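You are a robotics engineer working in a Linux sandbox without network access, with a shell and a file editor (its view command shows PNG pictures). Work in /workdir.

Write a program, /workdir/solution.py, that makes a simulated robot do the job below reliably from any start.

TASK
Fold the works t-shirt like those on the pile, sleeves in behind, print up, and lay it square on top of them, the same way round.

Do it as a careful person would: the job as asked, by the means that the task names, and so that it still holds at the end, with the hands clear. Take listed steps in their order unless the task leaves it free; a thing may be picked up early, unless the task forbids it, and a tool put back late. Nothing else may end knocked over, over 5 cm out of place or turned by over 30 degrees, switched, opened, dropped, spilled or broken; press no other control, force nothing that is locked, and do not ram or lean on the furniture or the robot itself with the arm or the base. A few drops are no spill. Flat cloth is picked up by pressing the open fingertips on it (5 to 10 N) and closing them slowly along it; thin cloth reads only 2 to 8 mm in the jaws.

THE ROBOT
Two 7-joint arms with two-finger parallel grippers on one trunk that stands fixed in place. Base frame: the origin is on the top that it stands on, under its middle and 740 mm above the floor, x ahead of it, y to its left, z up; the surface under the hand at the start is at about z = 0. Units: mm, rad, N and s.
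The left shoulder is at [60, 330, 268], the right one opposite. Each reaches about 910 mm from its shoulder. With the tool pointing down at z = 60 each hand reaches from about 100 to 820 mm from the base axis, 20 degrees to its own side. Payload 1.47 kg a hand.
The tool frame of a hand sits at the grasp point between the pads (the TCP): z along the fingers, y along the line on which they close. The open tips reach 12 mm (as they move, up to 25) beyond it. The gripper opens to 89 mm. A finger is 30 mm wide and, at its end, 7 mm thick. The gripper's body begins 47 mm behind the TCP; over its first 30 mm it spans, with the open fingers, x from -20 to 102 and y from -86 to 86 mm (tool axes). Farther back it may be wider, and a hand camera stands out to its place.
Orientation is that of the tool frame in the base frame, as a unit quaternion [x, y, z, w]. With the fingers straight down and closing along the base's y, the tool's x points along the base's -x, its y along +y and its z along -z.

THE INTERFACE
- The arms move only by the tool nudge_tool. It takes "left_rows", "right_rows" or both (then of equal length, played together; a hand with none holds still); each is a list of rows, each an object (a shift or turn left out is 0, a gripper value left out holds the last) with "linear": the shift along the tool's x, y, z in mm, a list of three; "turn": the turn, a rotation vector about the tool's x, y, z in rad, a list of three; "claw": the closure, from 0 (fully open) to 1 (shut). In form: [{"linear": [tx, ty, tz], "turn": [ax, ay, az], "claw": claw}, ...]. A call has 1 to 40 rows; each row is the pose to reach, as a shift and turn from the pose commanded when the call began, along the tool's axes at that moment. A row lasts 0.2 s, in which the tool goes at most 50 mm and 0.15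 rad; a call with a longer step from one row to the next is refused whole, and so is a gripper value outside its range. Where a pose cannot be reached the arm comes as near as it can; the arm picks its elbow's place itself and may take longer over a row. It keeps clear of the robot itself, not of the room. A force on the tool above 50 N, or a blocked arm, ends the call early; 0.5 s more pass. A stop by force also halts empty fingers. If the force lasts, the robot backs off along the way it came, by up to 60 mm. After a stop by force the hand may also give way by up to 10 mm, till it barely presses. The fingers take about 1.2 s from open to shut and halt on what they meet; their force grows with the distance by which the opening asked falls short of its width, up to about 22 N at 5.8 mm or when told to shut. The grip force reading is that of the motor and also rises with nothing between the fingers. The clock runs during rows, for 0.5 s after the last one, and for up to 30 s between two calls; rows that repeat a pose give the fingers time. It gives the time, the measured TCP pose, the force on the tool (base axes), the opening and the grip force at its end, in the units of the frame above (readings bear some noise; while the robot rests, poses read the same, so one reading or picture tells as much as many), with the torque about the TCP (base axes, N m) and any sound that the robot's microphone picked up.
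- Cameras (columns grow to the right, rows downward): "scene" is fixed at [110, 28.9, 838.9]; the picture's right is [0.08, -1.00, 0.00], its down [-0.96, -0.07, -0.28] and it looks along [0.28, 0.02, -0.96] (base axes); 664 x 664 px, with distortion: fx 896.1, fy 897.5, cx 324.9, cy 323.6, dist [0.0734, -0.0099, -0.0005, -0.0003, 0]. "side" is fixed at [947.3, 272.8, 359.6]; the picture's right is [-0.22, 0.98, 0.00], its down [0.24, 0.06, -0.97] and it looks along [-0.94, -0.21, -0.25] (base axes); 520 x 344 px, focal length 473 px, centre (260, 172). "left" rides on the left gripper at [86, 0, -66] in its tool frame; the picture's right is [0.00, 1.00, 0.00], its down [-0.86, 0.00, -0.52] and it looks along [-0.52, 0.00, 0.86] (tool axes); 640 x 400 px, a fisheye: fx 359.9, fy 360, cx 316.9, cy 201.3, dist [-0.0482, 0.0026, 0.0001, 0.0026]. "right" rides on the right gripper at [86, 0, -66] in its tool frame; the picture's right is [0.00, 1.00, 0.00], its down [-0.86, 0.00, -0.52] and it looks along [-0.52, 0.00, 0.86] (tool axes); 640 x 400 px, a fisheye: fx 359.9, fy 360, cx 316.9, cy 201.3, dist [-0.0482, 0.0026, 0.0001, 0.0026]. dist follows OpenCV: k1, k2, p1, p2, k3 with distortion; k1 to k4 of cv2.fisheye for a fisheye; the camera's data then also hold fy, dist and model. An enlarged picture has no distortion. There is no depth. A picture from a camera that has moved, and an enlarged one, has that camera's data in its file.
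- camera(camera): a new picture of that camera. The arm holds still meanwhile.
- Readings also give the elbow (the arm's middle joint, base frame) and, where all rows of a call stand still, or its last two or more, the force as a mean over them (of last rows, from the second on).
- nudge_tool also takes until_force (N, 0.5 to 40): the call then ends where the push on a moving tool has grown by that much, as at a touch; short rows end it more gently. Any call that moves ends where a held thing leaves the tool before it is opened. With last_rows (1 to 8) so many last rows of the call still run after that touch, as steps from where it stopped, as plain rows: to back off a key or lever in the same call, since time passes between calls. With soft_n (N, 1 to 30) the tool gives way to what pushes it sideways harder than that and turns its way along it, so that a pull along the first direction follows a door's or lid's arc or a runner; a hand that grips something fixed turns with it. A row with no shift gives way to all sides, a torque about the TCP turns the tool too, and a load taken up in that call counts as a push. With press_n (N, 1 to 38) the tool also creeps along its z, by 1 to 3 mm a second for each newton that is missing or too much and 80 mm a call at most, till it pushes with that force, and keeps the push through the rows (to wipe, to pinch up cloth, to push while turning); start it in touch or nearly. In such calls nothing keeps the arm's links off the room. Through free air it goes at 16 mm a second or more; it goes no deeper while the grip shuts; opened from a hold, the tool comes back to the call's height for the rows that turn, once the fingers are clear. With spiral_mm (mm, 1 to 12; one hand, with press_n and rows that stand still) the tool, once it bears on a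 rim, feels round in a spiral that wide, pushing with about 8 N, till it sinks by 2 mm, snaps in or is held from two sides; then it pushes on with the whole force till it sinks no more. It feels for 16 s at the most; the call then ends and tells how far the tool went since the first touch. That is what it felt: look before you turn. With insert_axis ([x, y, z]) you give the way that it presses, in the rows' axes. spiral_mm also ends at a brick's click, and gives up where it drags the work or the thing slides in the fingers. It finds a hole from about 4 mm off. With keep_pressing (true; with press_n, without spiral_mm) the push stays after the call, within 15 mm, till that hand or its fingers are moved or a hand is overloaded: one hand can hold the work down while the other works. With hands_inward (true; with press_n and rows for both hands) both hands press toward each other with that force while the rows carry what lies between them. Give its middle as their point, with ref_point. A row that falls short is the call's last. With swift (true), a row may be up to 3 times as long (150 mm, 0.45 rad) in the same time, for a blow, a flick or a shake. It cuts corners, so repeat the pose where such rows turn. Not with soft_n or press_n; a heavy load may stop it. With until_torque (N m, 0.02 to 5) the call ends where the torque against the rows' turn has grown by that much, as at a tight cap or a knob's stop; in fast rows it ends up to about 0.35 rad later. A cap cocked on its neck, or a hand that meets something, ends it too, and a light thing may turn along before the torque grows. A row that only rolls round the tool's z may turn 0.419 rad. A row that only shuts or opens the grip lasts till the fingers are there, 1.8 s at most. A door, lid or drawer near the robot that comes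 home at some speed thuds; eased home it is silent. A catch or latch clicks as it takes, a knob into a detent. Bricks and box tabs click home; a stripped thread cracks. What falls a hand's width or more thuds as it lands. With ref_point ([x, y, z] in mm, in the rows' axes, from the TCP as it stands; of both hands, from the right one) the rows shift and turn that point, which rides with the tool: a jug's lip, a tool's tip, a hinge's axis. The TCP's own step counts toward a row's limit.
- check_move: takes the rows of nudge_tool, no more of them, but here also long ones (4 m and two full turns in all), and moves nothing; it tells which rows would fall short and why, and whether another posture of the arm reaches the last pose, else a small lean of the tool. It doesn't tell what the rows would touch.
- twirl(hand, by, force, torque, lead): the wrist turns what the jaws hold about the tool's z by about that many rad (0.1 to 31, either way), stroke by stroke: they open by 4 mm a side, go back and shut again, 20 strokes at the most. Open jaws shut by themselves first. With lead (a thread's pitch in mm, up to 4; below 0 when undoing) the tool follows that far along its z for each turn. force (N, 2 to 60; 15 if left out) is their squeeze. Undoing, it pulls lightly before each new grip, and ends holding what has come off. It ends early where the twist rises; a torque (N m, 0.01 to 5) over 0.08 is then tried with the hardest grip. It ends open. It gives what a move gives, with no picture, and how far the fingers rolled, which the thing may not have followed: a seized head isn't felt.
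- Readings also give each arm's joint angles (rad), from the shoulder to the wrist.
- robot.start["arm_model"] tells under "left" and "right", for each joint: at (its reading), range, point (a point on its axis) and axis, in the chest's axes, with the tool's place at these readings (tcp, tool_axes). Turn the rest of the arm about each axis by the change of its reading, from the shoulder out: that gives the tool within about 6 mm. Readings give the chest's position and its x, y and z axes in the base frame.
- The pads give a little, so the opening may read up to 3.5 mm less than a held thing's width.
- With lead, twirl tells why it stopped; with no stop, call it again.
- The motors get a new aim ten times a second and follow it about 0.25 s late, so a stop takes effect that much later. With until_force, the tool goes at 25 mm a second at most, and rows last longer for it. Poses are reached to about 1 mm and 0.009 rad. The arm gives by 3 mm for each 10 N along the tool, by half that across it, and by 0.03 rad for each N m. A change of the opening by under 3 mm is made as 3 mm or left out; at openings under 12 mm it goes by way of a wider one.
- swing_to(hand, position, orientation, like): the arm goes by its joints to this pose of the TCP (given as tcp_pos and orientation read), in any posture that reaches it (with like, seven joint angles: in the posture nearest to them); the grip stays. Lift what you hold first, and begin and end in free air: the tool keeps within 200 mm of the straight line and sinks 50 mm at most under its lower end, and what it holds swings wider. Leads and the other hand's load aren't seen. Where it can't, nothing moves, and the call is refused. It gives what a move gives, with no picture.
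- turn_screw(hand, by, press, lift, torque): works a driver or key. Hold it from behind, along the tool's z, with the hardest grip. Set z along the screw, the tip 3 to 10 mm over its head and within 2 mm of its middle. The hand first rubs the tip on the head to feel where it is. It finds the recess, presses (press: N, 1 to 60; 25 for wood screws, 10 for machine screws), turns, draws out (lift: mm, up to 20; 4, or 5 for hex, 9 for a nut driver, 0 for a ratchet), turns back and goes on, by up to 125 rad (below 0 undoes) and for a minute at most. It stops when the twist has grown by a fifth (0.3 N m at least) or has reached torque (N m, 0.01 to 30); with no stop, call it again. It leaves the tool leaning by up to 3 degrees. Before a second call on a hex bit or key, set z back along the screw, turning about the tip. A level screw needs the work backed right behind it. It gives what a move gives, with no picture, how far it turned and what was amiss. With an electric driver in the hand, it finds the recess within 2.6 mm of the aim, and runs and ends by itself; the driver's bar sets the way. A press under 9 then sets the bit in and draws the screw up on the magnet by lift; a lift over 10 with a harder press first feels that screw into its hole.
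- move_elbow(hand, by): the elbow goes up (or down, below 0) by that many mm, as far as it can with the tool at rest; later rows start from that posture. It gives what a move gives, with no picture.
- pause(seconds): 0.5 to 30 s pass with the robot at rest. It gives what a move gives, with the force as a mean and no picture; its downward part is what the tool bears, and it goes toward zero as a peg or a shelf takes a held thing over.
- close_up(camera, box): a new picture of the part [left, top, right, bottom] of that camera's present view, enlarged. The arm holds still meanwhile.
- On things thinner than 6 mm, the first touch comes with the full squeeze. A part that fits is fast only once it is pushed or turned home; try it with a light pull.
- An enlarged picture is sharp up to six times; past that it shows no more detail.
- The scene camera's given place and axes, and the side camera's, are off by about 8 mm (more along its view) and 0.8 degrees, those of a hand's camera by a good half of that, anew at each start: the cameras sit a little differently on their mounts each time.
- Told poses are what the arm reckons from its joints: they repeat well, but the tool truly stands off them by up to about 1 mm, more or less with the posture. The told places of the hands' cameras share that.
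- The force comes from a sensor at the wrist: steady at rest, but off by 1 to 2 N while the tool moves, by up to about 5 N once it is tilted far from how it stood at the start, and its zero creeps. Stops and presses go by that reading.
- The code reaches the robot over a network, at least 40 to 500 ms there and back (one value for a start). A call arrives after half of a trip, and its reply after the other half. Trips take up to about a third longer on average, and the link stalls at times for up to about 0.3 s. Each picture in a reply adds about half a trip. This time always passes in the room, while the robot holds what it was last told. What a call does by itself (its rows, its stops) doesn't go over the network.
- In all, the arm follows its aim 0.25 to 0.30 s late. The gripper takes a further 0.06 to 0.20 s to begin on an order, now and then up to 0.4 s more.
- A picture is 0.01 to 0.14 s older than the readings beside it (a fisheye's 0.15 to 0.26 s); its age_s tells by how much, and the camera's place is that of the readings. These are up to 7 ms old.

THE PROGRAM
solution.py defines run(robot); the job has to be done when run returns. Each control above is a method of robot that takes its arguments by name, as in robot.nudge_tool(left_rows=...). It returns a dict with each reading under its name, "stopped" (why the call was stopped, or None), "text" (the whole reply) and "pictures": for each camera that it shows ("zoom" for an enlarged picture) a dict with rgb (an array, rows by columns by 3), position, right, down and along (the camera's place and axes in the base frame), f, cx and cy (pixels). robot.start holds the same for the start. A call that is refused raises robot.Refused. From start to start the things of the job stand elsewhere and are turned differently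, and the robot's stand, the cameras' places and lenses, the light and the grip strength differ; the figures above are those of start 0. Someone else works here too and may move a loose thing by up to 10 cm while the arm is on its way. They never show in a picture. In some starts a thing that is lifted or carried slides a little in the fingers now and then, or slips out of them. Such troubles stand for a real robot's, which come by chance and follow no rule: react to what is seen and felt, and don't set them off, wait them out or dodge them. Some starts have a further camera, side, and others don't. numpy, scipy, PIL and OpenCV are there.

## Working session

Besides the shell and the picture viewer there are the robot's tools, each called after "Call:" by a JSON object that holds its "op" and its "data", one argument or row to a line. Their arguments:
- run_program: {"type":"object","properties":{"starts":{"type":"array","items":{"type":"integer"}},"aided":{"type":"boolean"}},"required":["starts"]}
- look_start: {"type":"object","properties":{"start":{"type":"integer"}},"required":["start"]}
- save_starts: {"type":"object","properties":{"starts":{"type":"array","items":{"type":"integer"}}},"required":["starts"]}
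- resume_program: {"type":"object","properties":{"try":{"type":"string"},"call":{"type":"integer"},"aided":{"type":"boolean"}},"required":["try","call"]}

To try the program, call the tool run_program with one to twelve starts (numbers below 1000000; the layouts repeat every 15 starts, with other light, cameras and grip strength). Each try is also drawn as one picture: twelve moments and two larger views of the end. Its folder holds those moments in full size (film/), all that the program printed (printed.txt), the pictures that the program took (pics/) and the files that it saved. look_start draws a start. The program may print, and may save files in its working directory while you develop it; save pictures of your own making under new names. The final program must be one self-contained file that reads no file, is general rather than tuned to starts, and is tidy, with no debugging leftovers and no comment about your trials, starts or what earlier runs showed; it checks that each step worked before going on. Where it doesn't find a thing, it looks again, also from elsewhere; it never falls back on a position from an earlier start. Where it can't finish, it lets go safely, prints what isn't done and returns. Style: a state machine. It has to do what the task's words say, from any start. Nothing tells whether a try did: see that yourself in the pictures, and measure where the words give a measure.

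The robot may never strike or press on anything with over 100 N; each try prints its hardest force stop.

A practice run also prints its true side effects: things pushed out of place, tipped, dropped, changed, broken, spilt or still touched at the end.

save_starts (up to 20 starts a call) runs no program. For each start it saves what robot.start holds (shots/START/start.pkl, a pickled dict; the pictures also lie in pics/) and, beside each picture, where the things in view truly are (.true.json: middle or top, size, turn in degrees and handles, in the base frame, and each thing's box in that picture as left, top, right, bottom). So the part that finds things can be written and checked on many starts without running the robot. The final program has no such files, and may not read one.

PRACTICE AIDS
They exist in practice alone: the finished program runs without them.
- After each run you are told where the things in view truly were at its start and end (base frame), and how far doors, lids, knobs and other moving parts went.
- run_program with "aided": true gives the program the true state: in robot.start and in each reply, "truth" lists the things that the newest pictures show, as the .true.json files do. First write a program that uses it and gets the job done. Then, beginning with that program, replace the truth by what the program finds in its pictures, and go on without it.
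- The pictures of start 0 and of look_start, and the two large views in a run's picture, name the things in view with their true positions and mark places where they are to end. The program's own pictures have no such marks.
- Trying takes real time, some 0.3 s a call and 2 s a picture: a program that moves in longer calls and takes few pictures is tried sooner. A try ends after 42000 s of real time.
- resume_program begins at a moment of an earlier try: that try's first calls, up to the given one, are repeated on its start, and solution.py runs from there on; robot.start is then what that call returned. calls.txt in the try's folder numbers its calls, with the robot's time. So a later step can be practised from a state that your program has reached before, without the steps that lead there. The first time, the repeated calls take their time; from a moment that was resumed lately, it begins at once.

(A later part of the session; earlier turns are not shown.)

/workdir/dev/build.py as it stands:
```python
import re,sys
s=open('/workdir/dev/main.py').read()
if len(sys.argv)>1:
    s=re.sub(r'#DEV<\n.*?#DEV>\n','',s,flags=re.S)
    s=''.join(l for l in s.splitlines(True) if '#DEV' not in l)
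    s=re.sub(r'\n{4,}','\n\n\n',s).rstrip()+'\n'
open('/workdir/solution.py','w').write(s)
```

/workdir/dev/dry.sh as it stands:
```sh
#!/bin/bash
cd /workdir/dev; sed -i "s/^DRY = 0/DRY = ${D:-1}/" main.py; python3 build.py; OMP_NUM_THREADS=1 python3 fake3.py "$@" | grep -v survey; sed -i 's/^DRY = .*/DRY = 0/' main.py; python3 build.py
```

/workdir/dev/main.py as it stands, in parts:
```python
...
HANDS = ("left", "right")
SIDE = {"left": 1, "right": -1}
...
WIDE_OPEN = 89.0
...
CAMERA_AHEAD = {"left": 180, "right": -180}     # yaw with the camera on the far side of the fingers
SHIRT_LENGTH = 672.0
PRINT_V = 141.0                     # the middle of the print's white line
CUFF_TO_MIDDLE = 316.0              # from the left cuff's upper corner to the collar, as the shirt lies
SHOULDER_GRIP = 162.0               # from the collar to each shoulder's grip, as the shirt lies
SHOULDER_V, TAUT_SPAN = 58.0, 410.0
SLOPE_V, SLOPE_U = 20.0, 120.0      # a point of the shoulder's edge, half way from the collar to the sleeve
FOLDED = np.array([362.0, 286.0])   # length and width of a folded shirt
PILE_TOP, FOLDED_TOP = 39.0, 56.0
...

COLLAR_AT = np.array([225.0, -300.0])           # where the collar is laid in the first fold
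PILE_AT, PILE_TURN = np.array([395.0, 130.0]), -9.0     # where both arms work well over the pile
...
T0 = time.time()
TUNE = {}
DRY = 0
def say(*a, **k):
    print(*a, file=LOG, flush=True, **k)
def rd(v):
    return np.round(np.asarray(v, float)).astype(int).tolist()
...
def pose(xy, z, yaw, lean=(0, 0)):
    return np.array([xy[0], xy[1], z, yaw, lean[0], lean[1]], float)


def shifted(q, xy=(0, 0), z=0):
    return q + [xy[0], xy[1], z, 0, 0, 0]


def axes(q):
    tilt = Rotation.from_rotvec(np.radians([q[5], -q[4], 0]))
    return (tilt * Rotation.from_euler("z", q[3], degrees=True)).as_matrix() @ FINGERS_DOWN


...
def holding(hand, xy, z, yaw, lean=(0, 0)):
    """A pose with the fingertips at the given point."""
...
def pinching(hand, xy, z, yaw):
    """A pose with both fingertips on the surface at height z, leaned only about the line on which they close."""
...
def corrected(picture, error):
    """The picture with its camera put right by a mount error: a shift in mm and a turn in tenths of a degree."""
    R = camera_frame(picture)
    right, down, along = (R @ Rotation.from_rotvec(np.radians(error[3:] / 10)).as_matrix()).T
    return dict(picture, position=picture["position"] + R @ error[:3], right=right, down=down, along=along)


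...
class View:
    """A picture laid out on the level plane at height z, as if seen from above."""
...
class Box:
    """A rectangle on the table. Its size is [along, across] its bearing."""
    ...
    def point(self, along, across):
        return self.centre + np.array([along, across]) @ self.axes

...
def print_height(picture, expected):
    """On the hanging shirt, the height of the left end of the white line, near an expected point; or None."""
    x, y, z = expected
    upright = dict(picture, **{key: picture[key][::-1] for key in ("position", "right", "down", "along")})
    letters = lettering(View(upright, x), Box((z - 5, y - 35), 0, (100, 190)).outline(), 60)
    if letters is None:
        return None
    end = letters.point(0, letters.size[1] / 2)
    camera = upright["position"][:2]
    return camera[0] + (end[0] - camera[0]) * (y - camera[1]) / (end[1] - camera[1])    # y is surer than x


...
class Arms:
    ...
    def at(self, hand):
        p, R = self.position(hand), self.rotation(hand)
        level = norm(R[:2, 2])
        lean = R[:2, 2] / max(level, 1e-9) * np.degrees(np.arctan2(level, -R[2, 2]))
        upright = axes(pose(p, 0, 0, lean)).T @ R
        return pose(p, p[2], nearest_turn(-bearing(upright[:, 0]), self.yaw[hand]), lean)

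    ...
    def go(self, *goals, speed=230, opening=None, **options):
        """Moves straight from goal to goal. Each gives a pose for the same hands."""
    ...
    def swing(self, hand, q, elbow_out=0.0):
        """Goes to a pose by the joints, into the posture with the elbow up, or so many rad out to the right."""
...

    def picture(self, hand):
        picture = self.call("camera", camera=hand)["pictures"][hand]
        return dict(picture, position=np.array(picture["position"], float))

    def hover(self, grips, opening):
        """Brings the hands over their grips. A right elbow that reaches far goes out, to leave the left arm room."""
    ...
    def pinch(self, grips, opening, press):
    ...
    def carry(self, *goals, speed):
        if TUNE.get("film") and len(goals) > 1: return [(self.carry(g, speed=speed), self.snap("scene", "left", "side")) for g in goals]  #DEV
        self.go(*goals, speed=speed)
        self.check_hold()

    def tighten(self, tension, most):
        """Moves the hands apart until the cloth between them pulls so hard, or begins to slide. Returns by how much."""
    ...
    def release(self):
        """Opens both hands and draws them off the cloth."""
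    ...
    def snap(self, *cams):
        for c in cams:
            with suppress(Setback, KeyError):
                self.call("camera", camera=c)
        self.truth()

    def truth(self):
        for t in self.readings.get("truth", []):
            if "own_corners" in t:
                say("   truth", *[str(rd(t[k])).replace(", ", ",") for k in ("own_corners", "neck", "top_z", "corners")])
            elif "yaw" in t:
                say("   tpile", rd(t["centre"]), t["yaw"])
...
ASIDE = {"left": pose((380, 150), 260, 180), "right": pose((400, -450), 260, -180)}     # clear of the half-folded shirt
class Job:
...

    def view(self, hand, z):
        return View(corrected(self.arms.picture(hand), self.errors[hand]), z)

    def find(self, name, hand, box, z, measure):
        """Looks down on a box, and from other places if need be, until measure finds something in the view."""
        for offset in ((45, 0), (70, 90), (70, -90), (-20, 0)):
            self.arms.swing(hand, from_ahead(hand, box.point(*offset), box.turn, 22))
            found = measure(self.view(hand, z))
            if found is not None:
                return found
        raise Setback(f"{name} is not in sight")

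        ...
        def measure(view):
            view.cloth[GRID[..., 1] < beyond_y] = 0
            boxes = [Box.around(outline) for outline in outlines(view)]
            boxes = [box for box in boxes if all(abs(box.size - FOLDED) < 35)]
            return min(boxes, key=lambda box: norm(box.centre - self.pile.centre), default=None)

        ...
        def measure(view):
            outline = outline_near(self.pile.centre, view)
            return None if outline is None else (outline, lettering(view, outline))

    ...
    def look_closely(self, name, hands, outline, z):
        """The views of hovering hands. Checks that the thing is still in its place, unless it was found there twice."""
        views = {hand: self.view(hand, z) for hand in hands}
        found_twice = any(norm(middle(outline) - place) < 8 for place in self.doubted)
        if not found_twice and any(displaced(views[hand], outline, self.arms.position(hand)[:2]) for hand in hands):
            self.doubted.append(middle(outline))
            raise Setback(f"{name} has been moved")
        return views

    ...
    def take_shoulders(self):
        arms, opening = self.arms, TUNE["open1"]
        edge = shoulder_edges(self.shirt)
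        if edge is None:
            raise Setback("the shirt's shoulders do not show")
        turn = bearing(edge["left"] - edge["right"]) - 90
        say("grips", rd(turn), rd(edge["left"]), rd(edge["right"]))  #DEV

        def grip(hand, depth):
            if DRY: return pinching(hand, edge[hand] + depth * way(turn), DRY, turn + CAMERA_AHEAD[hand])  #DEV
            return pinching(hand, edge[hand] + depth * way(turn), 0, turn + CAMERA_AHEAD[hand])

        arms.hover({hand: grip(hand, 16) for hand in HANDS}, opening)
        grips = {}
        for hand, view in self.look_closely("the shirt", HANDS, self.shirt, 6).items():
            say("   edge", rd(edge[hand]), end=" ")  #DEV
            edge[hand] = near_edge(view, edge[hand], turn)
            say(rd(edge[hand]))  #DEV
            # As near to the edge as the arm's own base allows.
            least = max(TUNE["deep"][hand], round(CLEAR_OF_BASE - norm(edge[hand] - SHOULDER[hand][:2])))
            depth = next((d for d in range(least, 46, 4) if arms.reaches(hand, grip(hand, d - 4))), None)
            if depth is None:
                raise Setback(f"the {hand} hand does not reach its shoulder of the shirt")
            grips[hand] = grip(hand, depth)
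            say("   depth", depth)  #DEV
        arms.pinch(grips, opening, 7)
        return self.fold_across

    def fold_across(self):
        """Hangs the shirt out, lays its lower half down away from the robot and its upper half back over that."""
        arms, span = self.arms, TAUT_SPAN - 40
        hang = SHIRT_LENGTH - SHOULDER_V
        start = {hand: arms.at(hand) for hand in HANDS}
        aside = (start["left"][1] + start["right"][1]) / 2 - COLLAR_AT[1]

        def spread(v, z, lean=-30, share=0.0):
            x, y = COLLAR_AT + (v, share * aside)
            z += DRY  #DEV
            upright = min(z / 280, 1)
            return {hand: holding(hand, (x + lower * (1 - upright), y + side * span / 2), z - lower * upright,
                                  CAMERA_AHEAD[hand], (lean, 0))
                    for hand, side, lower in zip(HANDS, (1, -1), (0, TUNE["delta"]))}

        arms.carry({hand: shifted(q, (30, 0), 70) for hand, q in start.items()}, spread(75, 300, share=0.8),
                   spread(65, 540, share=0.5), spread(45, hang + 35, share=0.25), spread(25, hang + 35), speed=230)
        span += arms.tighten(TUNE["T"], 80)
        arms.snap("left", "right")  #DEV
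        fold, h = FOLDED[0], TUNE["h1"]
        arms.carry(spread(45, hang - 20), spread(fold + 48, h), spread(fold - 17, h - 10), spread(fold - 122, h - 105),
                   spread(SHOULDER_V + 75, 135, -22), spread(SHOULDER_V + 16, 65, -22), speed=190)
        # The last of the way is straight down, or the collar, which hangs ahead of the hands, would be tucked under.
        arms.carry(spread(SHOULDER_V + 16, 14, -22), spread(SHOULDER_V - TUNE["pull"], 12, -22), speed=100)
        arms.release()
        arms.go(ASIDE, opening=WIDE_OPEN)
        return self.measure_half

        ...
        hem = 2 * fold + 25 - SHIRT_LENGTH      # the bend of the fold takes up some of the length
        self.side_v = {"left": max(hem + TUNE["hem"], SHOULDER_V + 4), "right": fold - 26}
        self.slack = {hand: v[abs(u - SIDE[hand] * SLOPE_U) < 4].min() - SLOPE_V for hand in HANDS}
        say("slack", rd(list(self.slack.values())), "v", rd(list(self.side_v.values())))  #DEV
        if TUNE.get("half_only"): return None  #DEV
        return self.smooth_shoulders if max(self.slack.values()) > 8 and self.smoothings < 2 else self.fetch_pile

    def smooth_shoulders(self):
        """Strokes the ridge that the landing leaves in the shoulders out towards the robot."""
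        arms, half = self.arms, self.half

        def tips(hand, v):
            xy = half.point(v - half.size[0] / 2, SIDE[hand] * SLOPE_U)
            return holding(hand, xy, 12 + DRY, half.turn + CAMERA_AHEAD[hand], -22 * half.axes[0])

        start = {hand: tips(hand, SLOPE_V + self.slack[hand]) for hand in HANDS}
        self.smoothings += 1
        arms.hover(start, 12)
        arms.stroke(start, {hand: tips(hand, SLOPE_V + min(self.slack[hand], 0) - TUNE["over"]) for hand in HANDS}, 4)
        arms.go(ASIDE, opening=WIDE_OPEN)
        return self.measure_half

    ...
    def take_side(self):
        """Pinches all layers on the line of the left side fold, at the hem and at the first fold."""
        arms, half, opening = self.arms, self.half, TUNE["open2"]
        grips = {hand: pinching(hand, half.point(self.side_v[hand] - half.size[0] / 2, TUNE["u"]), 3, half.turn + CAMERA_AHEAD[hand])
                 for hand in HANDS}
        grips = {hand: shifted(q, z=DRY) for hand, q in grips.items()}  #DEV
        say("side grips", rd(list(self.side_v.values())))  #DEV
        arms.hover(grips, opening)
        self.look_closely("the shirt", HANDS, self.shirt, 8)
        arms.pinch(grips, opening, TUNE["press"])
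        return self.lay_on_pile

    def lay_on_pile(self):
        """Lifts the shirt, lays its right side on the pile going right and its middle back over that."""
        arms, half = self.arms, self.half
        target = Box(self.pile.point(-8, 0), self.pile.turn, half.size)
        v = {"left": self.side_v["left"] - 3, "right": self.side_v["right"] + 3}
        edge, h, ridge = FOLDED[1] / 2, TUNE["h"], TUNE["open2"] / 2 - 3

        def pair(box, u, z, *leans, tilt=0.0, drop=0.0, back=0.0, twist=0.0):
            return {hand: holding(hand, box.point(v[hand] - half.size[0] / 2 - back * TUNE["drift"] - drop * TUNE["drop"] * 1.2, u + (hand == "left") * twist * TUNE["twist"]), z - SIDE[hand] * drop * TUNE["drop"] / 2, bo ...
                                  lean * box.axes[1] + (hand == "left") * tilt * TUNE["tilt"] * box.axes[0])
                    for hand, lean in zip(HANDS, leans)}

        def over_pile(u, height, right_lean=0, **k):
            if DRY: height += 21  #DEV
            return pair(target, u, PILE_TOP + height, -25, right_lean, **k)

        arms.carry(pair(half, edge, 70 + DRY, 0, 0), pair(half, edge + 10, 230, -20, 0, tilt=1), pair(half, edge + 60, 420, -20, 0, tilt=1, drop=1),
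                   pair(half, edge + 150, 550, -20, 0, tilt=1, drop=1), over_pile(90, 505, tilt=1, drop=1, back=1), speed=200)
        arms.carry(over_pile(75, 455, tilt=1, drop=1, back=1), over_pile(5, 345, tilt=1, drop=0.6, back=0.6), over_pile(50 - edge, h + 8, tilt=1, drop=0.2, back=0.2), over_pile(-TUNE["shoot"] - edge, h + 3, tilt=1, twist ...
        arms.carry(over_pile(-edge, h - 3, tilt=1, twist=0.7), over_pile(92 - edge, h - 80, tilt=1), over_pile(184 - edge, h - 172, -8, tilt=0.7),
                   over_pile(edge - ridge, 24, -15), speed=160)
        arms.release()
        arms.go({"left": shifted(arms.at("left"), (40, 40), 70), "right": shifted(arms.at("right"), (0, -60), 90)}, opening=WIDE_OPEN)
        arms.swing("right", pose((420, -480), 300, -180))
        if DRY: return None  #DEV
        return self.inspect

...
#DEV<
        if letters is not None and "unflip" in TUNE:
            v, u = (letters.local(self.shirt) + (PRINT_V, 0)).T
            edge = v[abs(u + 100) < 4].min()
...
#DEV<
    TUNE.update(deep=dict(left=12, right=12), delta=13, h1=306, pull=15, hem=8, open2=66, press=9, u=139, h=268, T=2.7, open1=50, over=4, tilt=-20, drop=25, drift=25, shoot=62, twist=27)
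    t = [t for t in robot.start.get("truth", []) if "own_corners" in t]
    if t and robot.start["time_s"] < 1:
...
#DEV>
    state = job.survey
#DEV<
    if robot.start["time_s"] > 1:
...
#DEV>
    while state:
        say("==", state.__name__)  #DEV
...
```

View /workdir/pics/v.png

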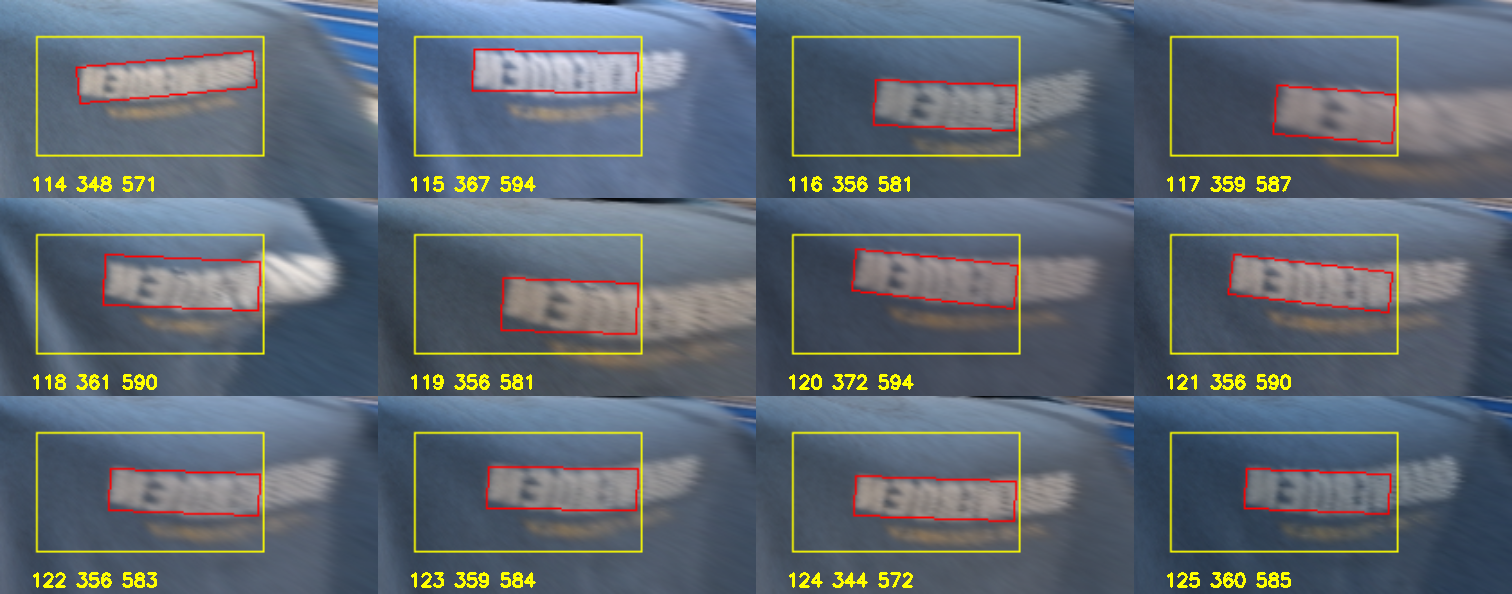

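```bash
cd /workdir; python3 - <<'E'
import re
s=open('dev/main.py').read()
def rep(a,b):
    global s
    assert s.count(a)==1,(s.count(a),a)
    s=s.replace(a,b)
def block(a,b,new):
    global s
    assert s.count(a)==1,(s.count(a),a)
    i=s.index(a); j=s.index(b,i); s=s[:i]+new+s[j:]
rep('Box((z - 5, y - 35), 0, (100, 190))','Box((z - 5, y - 40), 0, (100, 200))')
rep('''PRINT_V = 141.0                     # the middle of the print's white line
''','''PRINT_V, PRINT_U = 141.0, 90.0      # the left end of the print's white line
''')
rep('''SHOULDER_V, TAUT_SPAN = 58.0, 410.0
''','''SHOULDER_V, TAUT_SPAN = 58.0, 410.0
RIGHT_DEEPER = 18.0                 # the right shoulder lies in pleats, so its grip comes farther down the shirt
''')
rep('''COLLAR_AT = np''','''SHOULDER_OPENING, SIDE_OPENING = 50.0, 66.0     # how much cloth a pinch gathers
COLLAR_AT = np''')
rep('arms, opening = self.arms, TUNE["open1"]\n','"""Pinches both shoulders at their edge, beside the sleeves\' seams."""\n        arms = self.arms\n')
rep('arms.hover({hand: grip(hand, 16) for hand in HANDS}, opening)','arms.hover({hand: grip(hand, 16) for hand in HANDS}, SHOULDER_OPENING)')
rep('arms.pinch(grips, opening, 7)','arms.pinch(grips, SHOULDER_OPENING, 7)')
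rep('max(TUNE["deep"][hand], round','max(12, round')
block('        arms, span = self.arms, TAUT_SPAN - 40','        arms.release()\n        arms.go(ASIDE','''        arms, span, hang = self.arms, TAUT_SPAN - 40, SHIRT_LENGTH - SHOULDER_V
        deeper = np.array([0, RIGHT_DEEPER])
        start = {hand: arms.at(hand) for hand in HANDS}
        aside = (start["left"][1] + start["right"][1]) / 2 - COLLAR_AT[1]

        def spread(v, z, lean=-30, share=0.0):
            """Poses that bring the shirt's line SHOULDER_V to v and z, although the hands hold it deeper down."""
            x, y = COLLAR_AT + (v, share * aside)
            z += DRY  #DEV
            upright = min(z / 280, 1)
            return {hand: holding(hand, (x + d * (1 - upright), y + SIDE[hand] * span / 2), z - d * upright,
                                  CAMERA_AHEAD[hand], (lean, 0))
                    for hand, d in zip(HANDS, deeper)}

        arms.carry({hand: shifted(q, (30, 0), 70) for hand, q in start.items()}, spread(75, 300, share=0.8),
                   spread(65, 540, share=0.5), spread(45, hang + 35, share=0.25), spread(25, hang + 35), speed=230)
        span += arms.tighten(2.7, 80)
        arms.truth()  #DEV
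        # The higher the print hangs, the deeper the pinches have caught the cloth.
        expected = np.r_[COLLAR_AT + (75, PRINT_U), hang - 29]
        height = print_height(self.picture("left"), expected)
        say("   print height", height and round(height - expected[2], 1))  #DEV
        if height is not None:
            deeper += np.clip(height - expected[2], -20, 20)
        fold, h = FOLDED[0], FOLDED[0] - 54
        arms.carry(spread(45, hang - 20), spread(fold + 48, h), spread(fold - 17, h - 10), spread(fold - 122, h - 105),
                   spread(SHOULDER_V + 75, 135, -22), spread(SHOULDER_V + 16, 65, -22), speed=190)
        # The last of the way is straight down, or the collar, which hangs ahead of the hands, would be tucked under.
        arms.carry(spread(SHOULDER_V + 16, 14, -22), spread(SHOULDER_V - 15, 12, -22), speed=100)
''')
rep('''    def view(self, hand, z):
        return View(corrected(self.arms.picture(hand), self.errors[hand]), z)
''','''    def picture(self, hand):
        return corrected(self.arms.picture(hand), self.errors[hand])
''')
rep('measure(self.view(hand, z))','measure(View(self.picture(hand), z))')
rep('{hand: self.view(hand, z) for','{hand: View(self.picture(hand), z) for')
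rep('hem + TUNE["hem"]','hem + 8')
rep('''        if TUNE.get("half_only"): return None  #DEV\n''','')
rep('''min(self.slack[hand], 0) - TUNE["over"])''','''min(self.slack[hand], 0) - 4)''')
rep('''            return holding(hand, xy, 12 + DRY, half.turn''','''            if DRY: return holding(hand, xy, 12 + DRY, half.turn + CAMERA_AHEAD[hand], -22 * half.axes[0])  #DEV
            return holding(hand, xy, 12, half.turn''')
block('        arms, half, opening = self.arms, self.half, TUNE["open2"]','        return self.lay_on_pile','''        arms, half = self.arms, self.half
        grips = {hand: pinching(hand, half.point(v - half.size[0] / 2, FOLDED[1] / 2 - 4), 3,
                                half.turn + CAMERA_AHEAD[hand])
                 for hand, v in self.side_v.items()}
        grips = {hand: shifted(q, z=DRY) for hand, q in grips.items()}  #DEV
        say("side grips", rd(list(self.side_v.values())))  #DEV
        arms.hover(grips, SIDE_OPENING)
        self.look_closely("the shirt", HANDS, self.shirt, 8)
        arms.pinch(grips, SIDE_OPENING, 9)
''')
block('        v = {"left": self.side_v["left"] - 3','        arms.swing("right", pose((420, -480)','''        along = {hand: v - 3 * SIDE[hand] - half.size[0] / 2 for hand, v in self.side_v.items()}
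        edge, h, ridge = FOLDED[1] / 2, FOLDED[1] - 18, SIDE_OPENING / 2 - 3

        def pair(box, u, z, leans, slant=0.0, twist=0.0):
            """Poses over a box. Slant, twist and the left hand's tilt keep the loose shoulder from turning over."""
            tilts = (-20 * np.clip((z - 70) / 100, 0, 1), 0)
            z += DRY * 21  #DEV
            return {hand: holding(hand, box.point(along[hand] - 55 * slant, across), z - 12.5 * slant * SIDE[hand],
                                  box.turn + CAMERA_AHEAD[hand], (tilt, lean) @ box.axes)
                    for hand, across, tilt, lean in zip(HANDS, (u + twist, u), tilts, leans)}

        def over_pile(u, height, right_lean=0, **options):
            return pair(target, u, PILE_TOP + height, (-25, right_lean), **options)

        arms.carry(pair(half, edge, 70, (0, 0)), pair(half, edge + 10, 230, (-20, 0)),
                   pair(half, edge + 60, 420, (-20, 0), slant=0.6), pair(half, edge + 150, 550, (-20, 0), slant=0.8),
                   over_pile(90, 505, slant=1), speed=200)
        arms.carry(over_pile(75, 455, slant=1), over_pile(5, 345, slant=0.6), over_pile(50 - edge, h + 8, slant=0.2),
                   over_pile(-62 - edge, h + 3, twist=27), speed=170)
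        arms.carry(over_pile(-edge, h - 3, twist=19), over_pile(92 - edge, h - 80), over_pile(184 - edge, h - 172, -8),
                   over_pile(edge - ridge, 24, -15), speed=160)
        arms.release()
        arms.go({"left": shifted(arms.at("left"), (40, 40), 70), "right": shifted(arms.at("right"), (0, -60), 90)},
                opening=WIDE_OPEN)
''')
block('#DEV<\n        if letters is not None and "unflip"','        if letters is None:\n            self.undone','')
rep('''        if TUNE.get("film") and len(goals) > 1: return [(self.carry(g, speed=speed), self.snap("scene", "left", "side")) for g in goals]  #DEV\n''','')
block('#DEV<\n    TUNE.update(deep','    while state:','    state = job.survey\n')
s=s[:s.index('#DEV<\nLAYOUTS')]
rep('TUNE = {}\n','')
assert 'TUNE' not in s
open('dev/main.py','w').write(s)
E
dev/dry.sh 0 1 2 3 4 5 6 7 8 9 10 11 12 13 14 2>&1 | cut -c1-200 | grep -v "^== .*\['goal[^']*'\]$"; python3 dev/build.py final; awk 'length>120{print FILENAME":"FNR": "length}' solution.py; python3 -m pyflakes solution.py 2>&1 | head; wc -l solution.py; grep -n "DRY\|say(\|DEV\|rd(" solution.py; python3 dev/build.py
```

```text
python3.13: No module named pyflakes
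853 solution.py
```

Call:
{"op": "run_program", "data": {
  "starts": [126,127,128,129,130,131,132,133,134,135,136,137]
}}

```text
start 126: the program ran to its end; ended at 161 s after 81 calls; force stops 0; side effects: none; picture: runs/036_start126/film.png
truly, at the start (base frame, mm): blue works t-shirt middle [343.0, 70.0, 12.0], its own corners (two of the hem, then the upper outer ends) [[642.0, -133.0, 10.0], [570.0, 291.0, 2.0], [183.0, 375.0, 7.0], [222.0, -152.0, 41.0]], the middle of its top edge [194.0, 78.0, 2.0], 57% lying open; folded works t-shirt middle [389.0, 631.0, 29.0], turned 84.0 degrees; folded works t-shirt middle [373.0, 646.0, 9.0], turned 82.0 degrees
truly, at the end (base frame, mm): blue works t-shirt middle [402.0, 634.0, 52.0], its own corners (two of the hem, then the upper outer ends) [[295.0, 613.0, 55.0], [302.0, 699.0, 44.0], [344.0, 599.0, 57.0], [336.0, 659.0, 40.0]], the middle of its top edge [225.0, 648.0, 41.0], 29% lying open; folded works t-shirt middle [393.0, 633.0, 29.0], turned 86.0 degrees; folded works t-shirt middle [376.0, 642.0, 9.0], turned 84.0 degrees; yellow hex key middle [330.0, -830.0, 45.0], turned 90.0 degrees
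Done: the shirt lies folded on the pile.

start 127: the program ran to its end; ended at 146 s after 79 calls; force stops 0; side effects: none; picture: runs/036_start127/film.png
truly, at the start (base frame, mm): blue works t-shirt middle [320.0, -158.0, 12.0], its own corners (two of the hem, then the upper outer ends) [[641.0, -325.0, 10.0], [519.0, 88.0, 2.0], [125.0, 126.0, 7.0], [226.0, -393.0, 41.0]], the middle of its top edge [171.0, -168.0, 2.0], 56% lying open
truly, at the end (base frame, mm): blue works t-shirt middle [410.0, 439.0, 51.0], its own corners (two of the hem, then the upper outer ends) [[322.0, 376.0, 45.0], [295.0, 423.0, 47.0], [359.0, 363.0, 60.0], [341.0, 449.0, 41.0]], the middle of its top edge [243.0, 384.0, 41.0], 29% lying open; folded works t-shirt middle [397.0, 431.0, 29.0], turned 109.0 degrees; folded works t-shirt middle [383.0, 431.0, 9.0], turned 107.0 degrees
Done: the shirt lies folded on the pile.

start 128: the program ran to its end; ended at 141 s after 69 calls; force stops 0; side effects: none; picture: runs/036_start128/film.png
truly, at the start (base frame, mm): blue works t-shirt middle [348.0, 75.0, 12.0], its own corners (two of the hem, then the upper outer ends) [[635.0, -146.0, 10.0], [588.0, 281.0, 2.0], [207.0, 389.0, 7.0], [215.0, -140.0, 40.0]], the middle of its top edge [200.0, 91.0, 2.0], 57% lying open; folded works t-shirt middle [361.0, 620.0, 29.0], turned 73.0 degrees; folded works t-shirt middle [349.0, 624.0, 9.0], turned 71.0 degrees
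truly, at the end (base frame, mm): blue works t-shirt middle [386.0, 620.0, 53.0], its own corners (two of the hem, then the upper outer ends) [[242.0, 602.0, 41.0], [275.0, 646.0, 42.0], [309.0, 597.0, 55.0], [354.0, 674.0, 46.0]], the middle of its top edge [225.0, 658.0, 42.0], 28% lying open; folded works t-shirt middle [371.0, 620.0, 29.0], turned 75.0 degrees; yellow hex key middle [330.0, -830.0, 45.0], turned 90.0 degrees
Done: the shirt lies folded on the pile.

start 129: the program ran to its end; ended at 163 s after 79 calls; force stops 0; side effects: none; picture: runs/036_start129/film.png
truly, at the start (base frame, mm): blue works t-shirt middle [325.0, -90.0, 12.0], its own corners (two of the hem, then the upper outer ends) [[606.0, -318.0, 10.0], [570.0, 110.0, 2.0], [192.0, 228.0, 7.0], [186.0, -301.0, 40.0]], the middle of its top edge [178.0, -70.0, 2.0], 56% lying open; folded works t-shirt middle [342.0, 466.0, 29.0], turned 92.0 degrees
truly, at the end (base frame, mm): blue works t-shirt middle [356.0, 476.0, 50.0], its own corners (two of the hem, then the upper outer ends) [[258.0, 440.0, 46.0], [247.0, 514.0, 45.0], [284.0, 438.0, 49.0], [276.0, 518.0, 41.0]], the middle of its top edge [172.0, 463.0, 41.0], 30% lying open; folded works t-shirt middle [346.0, 470.0, 29.0], turned 93.0 degrees; folded works t-shirt middle [330.0, 469.0, 9.0], turned 91.0 degrees
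Done: the shirt lies folded on the pile.

start 130: the program ran to its end; ended at 197 s after 91 calls; force stops 0; side effects: none; picture: runs/036_start130/film.png
truly, at the start (base frame, mm): blue works t-shirt middle [342.0, -59.0, 12.0], its own corners (two of the hem, then the upper outer ends) [[631.0, -277.0, 10.0], [581.0, 150.0, 2.0], [199.0, 254.0, 8.0], [211.0, -277.0, 41.0]], the middle of its top edge [196.0, -43.0, 2.0], 57% lying open
truly, at the end (base frame, mm): blue works t-shirt middle [380.0, 487.0, 51.0], its own corners (two of the hem, then the upper outer ends) [[279.0, 477.0, 51.0], [283.0, 547.0, 44.0], [302.0, 451.0, 58.0], [318.0, 554.0, 41.0]], the middle of its top edge [206.0, 517.0, 41.0], 29% lying open; folded works t-shirt middle [367.0, 483.0, 29.0], turned 81.0 degrees; folded works t-shirt middle [352.0, 491.0, 9.0], turned 78.0 degrees
Done: the shirt lies folded on the pile.

start 131: the program ran to its end; ended at 146 s after 71 calls; force stops 0; side effects: none; picture: runs/036_start131/film.png
truly, at the start (base frame, mm): blue works t-shirt middle [326.0, 44.0, 12.0], its own corners (two of the hem, then the upper outer ends) [[616.0, -172.0, 10.0], [562.0, 254.0, 2.0], [179.0, 355.0, 7.0], [196.0, -173.0, 41.0]], the middle of its top edge [178.0, 57.0, 2.0], 56% lying open; folded works t-shirt middle [363.0, 599.0, 29.0], turned 94.0 degrees; folded works t-shirt middle [347.0, 603.0, 9.0], turned 91.0 degrees
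truly, at the end (base frame, mm): blue works t-shirt middle [372.0, 604.0, 52.0], its own corners (two of the hem, then the upper outer ends) [[249.0, 532.0, 41.0], [260.0, 596.0, 52.0], [300.0, 541.0, 47.0], [322.0, 627.0, 48.0]], the middle of its top edge [206.0, 589.0, 41.0], 28% lying open; folded works t-shirt middle [363.0, 601.0, 29.0], turned 95.0 degrees; folded works t-shirt middle [347.0, 597.0, 9.0], turned 93.0 degrees; yellow hex key middle [330.0, -830.0, 45.0], turned 90.0 degrees
Done: the shirt lies folded on the pile.

start 132: the program ran to its end; ended at 141 s after 79 calls; force stops 0; side effects: none; picture: runs/036_start132/film.png
truly, at the start (base frame, mm): blue works t-shirt middle [309.0, -99.0, 12.0], its own corners (two of the hem, then the upper outer ends) [[618.0, -289.0, 10.0], [526.0, 132.0, 2.0], [136.0, 198.0, 7.0], [199.0, -327.0, 40.0]], the middle of its top edge [161.0, -99.0, 2.0], 57% lying open; folded works t-shirt middle [355.0, 446.0, 29.0], turned 90.0 degrees
truly, at the end (base frame, mm): blue works t-shirt middle [365.0, 451.0, 52.0], its own corners (two of the hem, then the upper outer ends) [[258.0, 433.0, 55.0], [280.0, 503.0, 50.0], [308.0, 400.0, 53.0], [280.0, 462.0, 40.0]], the middle of its top edge [190.0, 448.0, 41.0], 29% lying open; folded works t-shirt middle [358.0, 446.0, 29.0], turned 92.0 degrees; folded works t-shirt middle [342.0, 447.0, 9.0], turned 90.0 degrees
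Done: the shirt lies folded on the pile.

start 133: the program ran to its end; ended at 175 s after 79 calls; force stops 0; side effects: none; picture: runs/036_start133/film.png
truly, at the start (base frame, mm): blue works t-shirt middle [317.0, 69.0, 12.0], its own corners (two of the hem, then the upper outer ends) [[583.0, -177.0, 10.0], [574.0, 253.0, 2.0], [204.0, 394.0, 7.0], [165.0, -133.0, 40.0]], the middle of its top edge [171.0, 98.0, 2.0], 57% lying open; folded works t-shirt middle [328.0, 576.0, 29.0], turned 85.0 degrees; folded works t-shirt middle [312.0, 591.0, 9.0], turned 82.0 degrees
truly, at the end (base frame, mm): blue works t-shirt middle [348.0, 586.0, 53.0], its own corners (two of the hem, then the upper outer ends) [[209.0, 524.0, 45.0], [225.0, 601.0, 50.0], [320.0, 599.0, 51.0], [304.0, 619.0, 47.0]], the middle of its top edge [186.0, 595.0, 42.0], 28% lying open; folded works t-shirt middle [337.0, 578.0, 29.0], turned 87.0 degrees; folded works t-shirt middle [321.0, 587.0, 9.0], turned 84.0 degrees; yellow hex key middle [330.0, -830.0, 45.0], turned 90.0 degrees
Done: the shirt lies folded on the pile.

start 134: the program ran to its end; ended at 178 s after 92 calls; force stops 0; side effects: none; picture: runs/036_start134/film.png
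truly, at the start (base frame, mm): blue works t-shirt middle [332.0, 46.0, 12.0], its own corners (two of the hem, then the upper outer ends) [[632.0, -156.0, 10.0], [558.0, 267.0, 2.0], [171.0, 351.0, 7.0], [212.0, -177.0, 40.0]], the middle of its top edge [183.0, 53.0, 2.0], 56% lying open
truly, at the end (base frame, mm): blue works t-shirt middle [371.0, 644.0, 52.0], its own corners (two of the hem, then the upper outer ends) [[275.0, 512.0, 41.0], [291.0, 601.0, 54.0], [301.0, 577.0, 50.0], [318.0, 661.0, 47.0]], the middle of its top edge [215.0, 571.0, 41.0], 29% lying open; yellow hex key middle [330.0, -830.0, 45.0], turned 90.0 degrees
Done: the shirt lies folded on the pile.

start 135: the program ran to its end; ended at 171 s after 92 calls; force stops 0; side effects: none; picture: runs/036_start135/film.png
truly, at the start (base frame, mm): blue works t-shirt middle [329.0, 128.0, 12.0], its own corners (two of the hem, then the upper outer ends) [[611.0, -98.0, 10.0], [572.0, 330.0, 2.0], [193.0, 444.0, 7.0], [191.0, -84.0, 40.0]], the middle of its top edge [181.0, 147.0, 2.0], 56% lying open; folded works t-shirt middle [397.0, 670.0, 29.0], turned 82.0 degrees; folded works t-shirt middle [382.0, 682.0, 9.0], turned 80.0 degrees
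truly, at the end (base frame, mm): blue works t-shirt middle [404.0, 674.0, 51.0], its own corners (two of the hem, then the upper outer ends) [[275.0, 650.0, 49.0], [316.0, 720.0, 51.0], [320.0, 634.0, 51.0], [318.0, 688.0, 40.0]], the middle of its top edge [232.0, 682.0, 41.0], 29% lying open; yellow hex key middle [330.0, -780.0, 45.0], turned 90.0 degrees; folded works t-shirt middle [401.0, 672.0, 29.0], turned 84.0 degrees; folded works t-shirt middle [386.0, 683.0, 9.0], turned 82.0 degrees
Done: the shirt lies folded on the pile.

start 136: the program ran to its end; ended at 201 s after 93 calls; force stops 0; side effects: none; picture: runs/036_start136/film.png
truly, at the start (base frame, mm): blue works t-shirt middle [327.0, 36.0, 12.0], its own corners (two of the hem, then the upper outer ends) [[621.0, -176.0, 10.0], [561.0, 250.0, 2.0], [176.0, 345.0, 7.0], [201.0, -183.0, 40.0]], the middle of its top edge [179.0, 47.0, 2.0], 56% lying open
truly, at the end (base frame, mm): blue works t-shirt middle [369.0, 613.0, 52.0], its own corners (two of the hem, then the upper outer ends) [[233.0, 580.0, 44.0], [275.0, 667.0, 50.0], [282.0, 584.0, 46.0], [332.0, 667.0, 44.0]], the middle of its top edge [209.0, 647.0, 41.0], 28% lying open; folded works t-shirt middle [362.0, 607.0, 29.0], turned 77.0 degrees; folded works t-shirt middle [348.0, 611.0, 9.0], turned 74.0 degrees; yellow hex key middle [330.0, -830.0, 45.0], turned 90.0 degrees
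Done: the shirt lies folded on the pile.

start 137: the program ran to its end; ended at 172 s after 91 calls; force stops 0; side effects: none; picture: runs/036_start137/film.png
truly, at the start (base frame, mm): blue works t-shirt middle [319.0, 43.0, 12.0], its own corners (two of the hem, then the upper outer ends) [[592.0, -194.0, 10.0], [571.0, 235.0, 2.0], [196.0, 365.0, 7.0], [173.0, -164.0, 40.0]], the middle of its top edge [172.0, 68.0, 2.0], 56% lying open; folded works t-shirt middle [312.0, 610.0, 29.0], turned 99.0 degrees; folded works t-shirt middle [295.0, 606.0, 9.0], turned 96.0 degrees
truly, at the end (base frame, mm): blue works t-shirt middle [317.0, 618.0, 51.0], its own corners (two of the hem, then the upper outer ends) [[205.0, 582.0, 49.0], [192.0, 639.0, 49.0], [262.0, 559.0, 51.0], [222.0, 651.0, 40.0]], the middle of its top edge [143.0, 592.0, 41.0], 29% lying open; folded works t-shirt middle [314.0, 613.0, 29.0], turned 101.0 degrees; folded works t-shirt middle [299.0, 607.0, 9.0], turned 99.0 degrees; yellow hex key middle [330.0, -830.0, 45.0], turned 90.0 degrees
Done: the shirt lies folded on the pile.
```

```bash
cd /workdir; cp dev/main.py dev/main36.py; dev/py pk.py 36 -2; for d in runs/036_start*; do s=${d##*start}; echo "$s $(grep -h 'print height' $d/log.txt) $(grep '^half' $d/log.txt | sed 's/.*skew/skew/;s/collar.*//' | tr '\n' ' ') $(grep '^slack' $d/log.txt | sed 's/ v .*//' | tr '\n' ' ')" | tr -s ' '; done
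```

```text
126 Box([392, 152] -5.2 [361, 280]) print Box([345, 155] -5.0 [36, 181]) [-52, -2] top 
127 Box([404, 125] 2.4 [371, 278]) print Box([356, 123] 2.4 [37, 181]) [-51, 0] top 
128 Box([386, 141] -4.5 [357, 283]) print Box([347, 143] -3.4 [36, 180]) [-39, -2] top 
129 Box([391, 144] -4.7 [367, 290]) print Box([341, 145] -5.7 [34, 182]) [-52, 0] top 
130 Box([384, 149] -6.5 [368, 279]) print Box([336, 155] -6.7 [37, 182]) [-52, 2] top 
131 Box([387, 149] -6.1 [358, 284]) print Box([349, 157] -2.9 [36, 184]) [-45, 2] top 
132 Box([390, 173] -5.0 [366, 286]) print Box([343, 177] -6.9 [38, 188]) [-53, 3] top 
133 Box([385, 135] -5.1 [351, 288]) print Box([345, 143] -1.6 [38, 179]) [-44, 2] top 
134 Box([405, 150] 5.5 [361, 294]) print Box([361, 148] 8.5 [38, 180]) [-48, 3] top 
135 Box([388, 162] -5.6 [368, 284]) print Box([336, 165] -6.8 [37, 184]) [-58, -2] top 
136 Box([381, 177] -5.9 [357, 278]) print Box([338, 178] -4.5 [38, 180]) [-50, 1] top 
137 Box([385, 135] -3.3 [365, 286]) print Box([342, 135] -5.1 [35, 182]) [-51, 0] top 
126 print height 1.3 skew -0.4 length 359 skew -0.2 length 362 slack [12, 14] slack [1, 3] 
127 print height -4.9 skew 0.1 length 360 skew 0.5 length 362 slack [8, 8] slack [0, 0] 
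128 print height -4.7 skew 1.4 length 350 slack [7, 3] 
129 print height -4.1 skew -0.1 length 361 skew -0.1 length 365 slack [11, 19] slack [-1, 5] 
130 print height 8.0 skew -0.4 length 361 skew 0.4 length 364 skew 0.7 length 367 slack [22, 31] slack [14, 24] slack [4, 9] 
131 print height -5.0 skew 4.2 length 350 slack [0, 8] 
132 print height 15.9 skew 1.1 length 360 skew 1.1 length 364 slack [12, 22] slack [0, 6] 
133 print height -7.2 skew 2.0 length 349 skew 2.2 length 350 slack [0, 8] slack [0, 2] 
134 print height -9.1 skew 4.3 length 357 skew 4.7 length 358 skew 5.0 length 360 slack [9, 8] slack [-5, 11] slack [-6, 2] 
135 print height 4.7 skew 1.7 length 363 skew 2.1 length 365 skew 2.5 length 367 slack [17, 18] slack [1, 8] slack [-2, 1] 
136 print height 0.8 skew 3.7 length 354 skew 3.4 length 358 skew 2.8 length 360 slack [14, 8] slack [2, 13] slack [0, 2] 
137 print height 0.4 skew -1.5 length 356 skew -1.1 length 357 skew -0.6 length 358 slack [17, 22] slack [1, 17] slack [-4, 3] 
```

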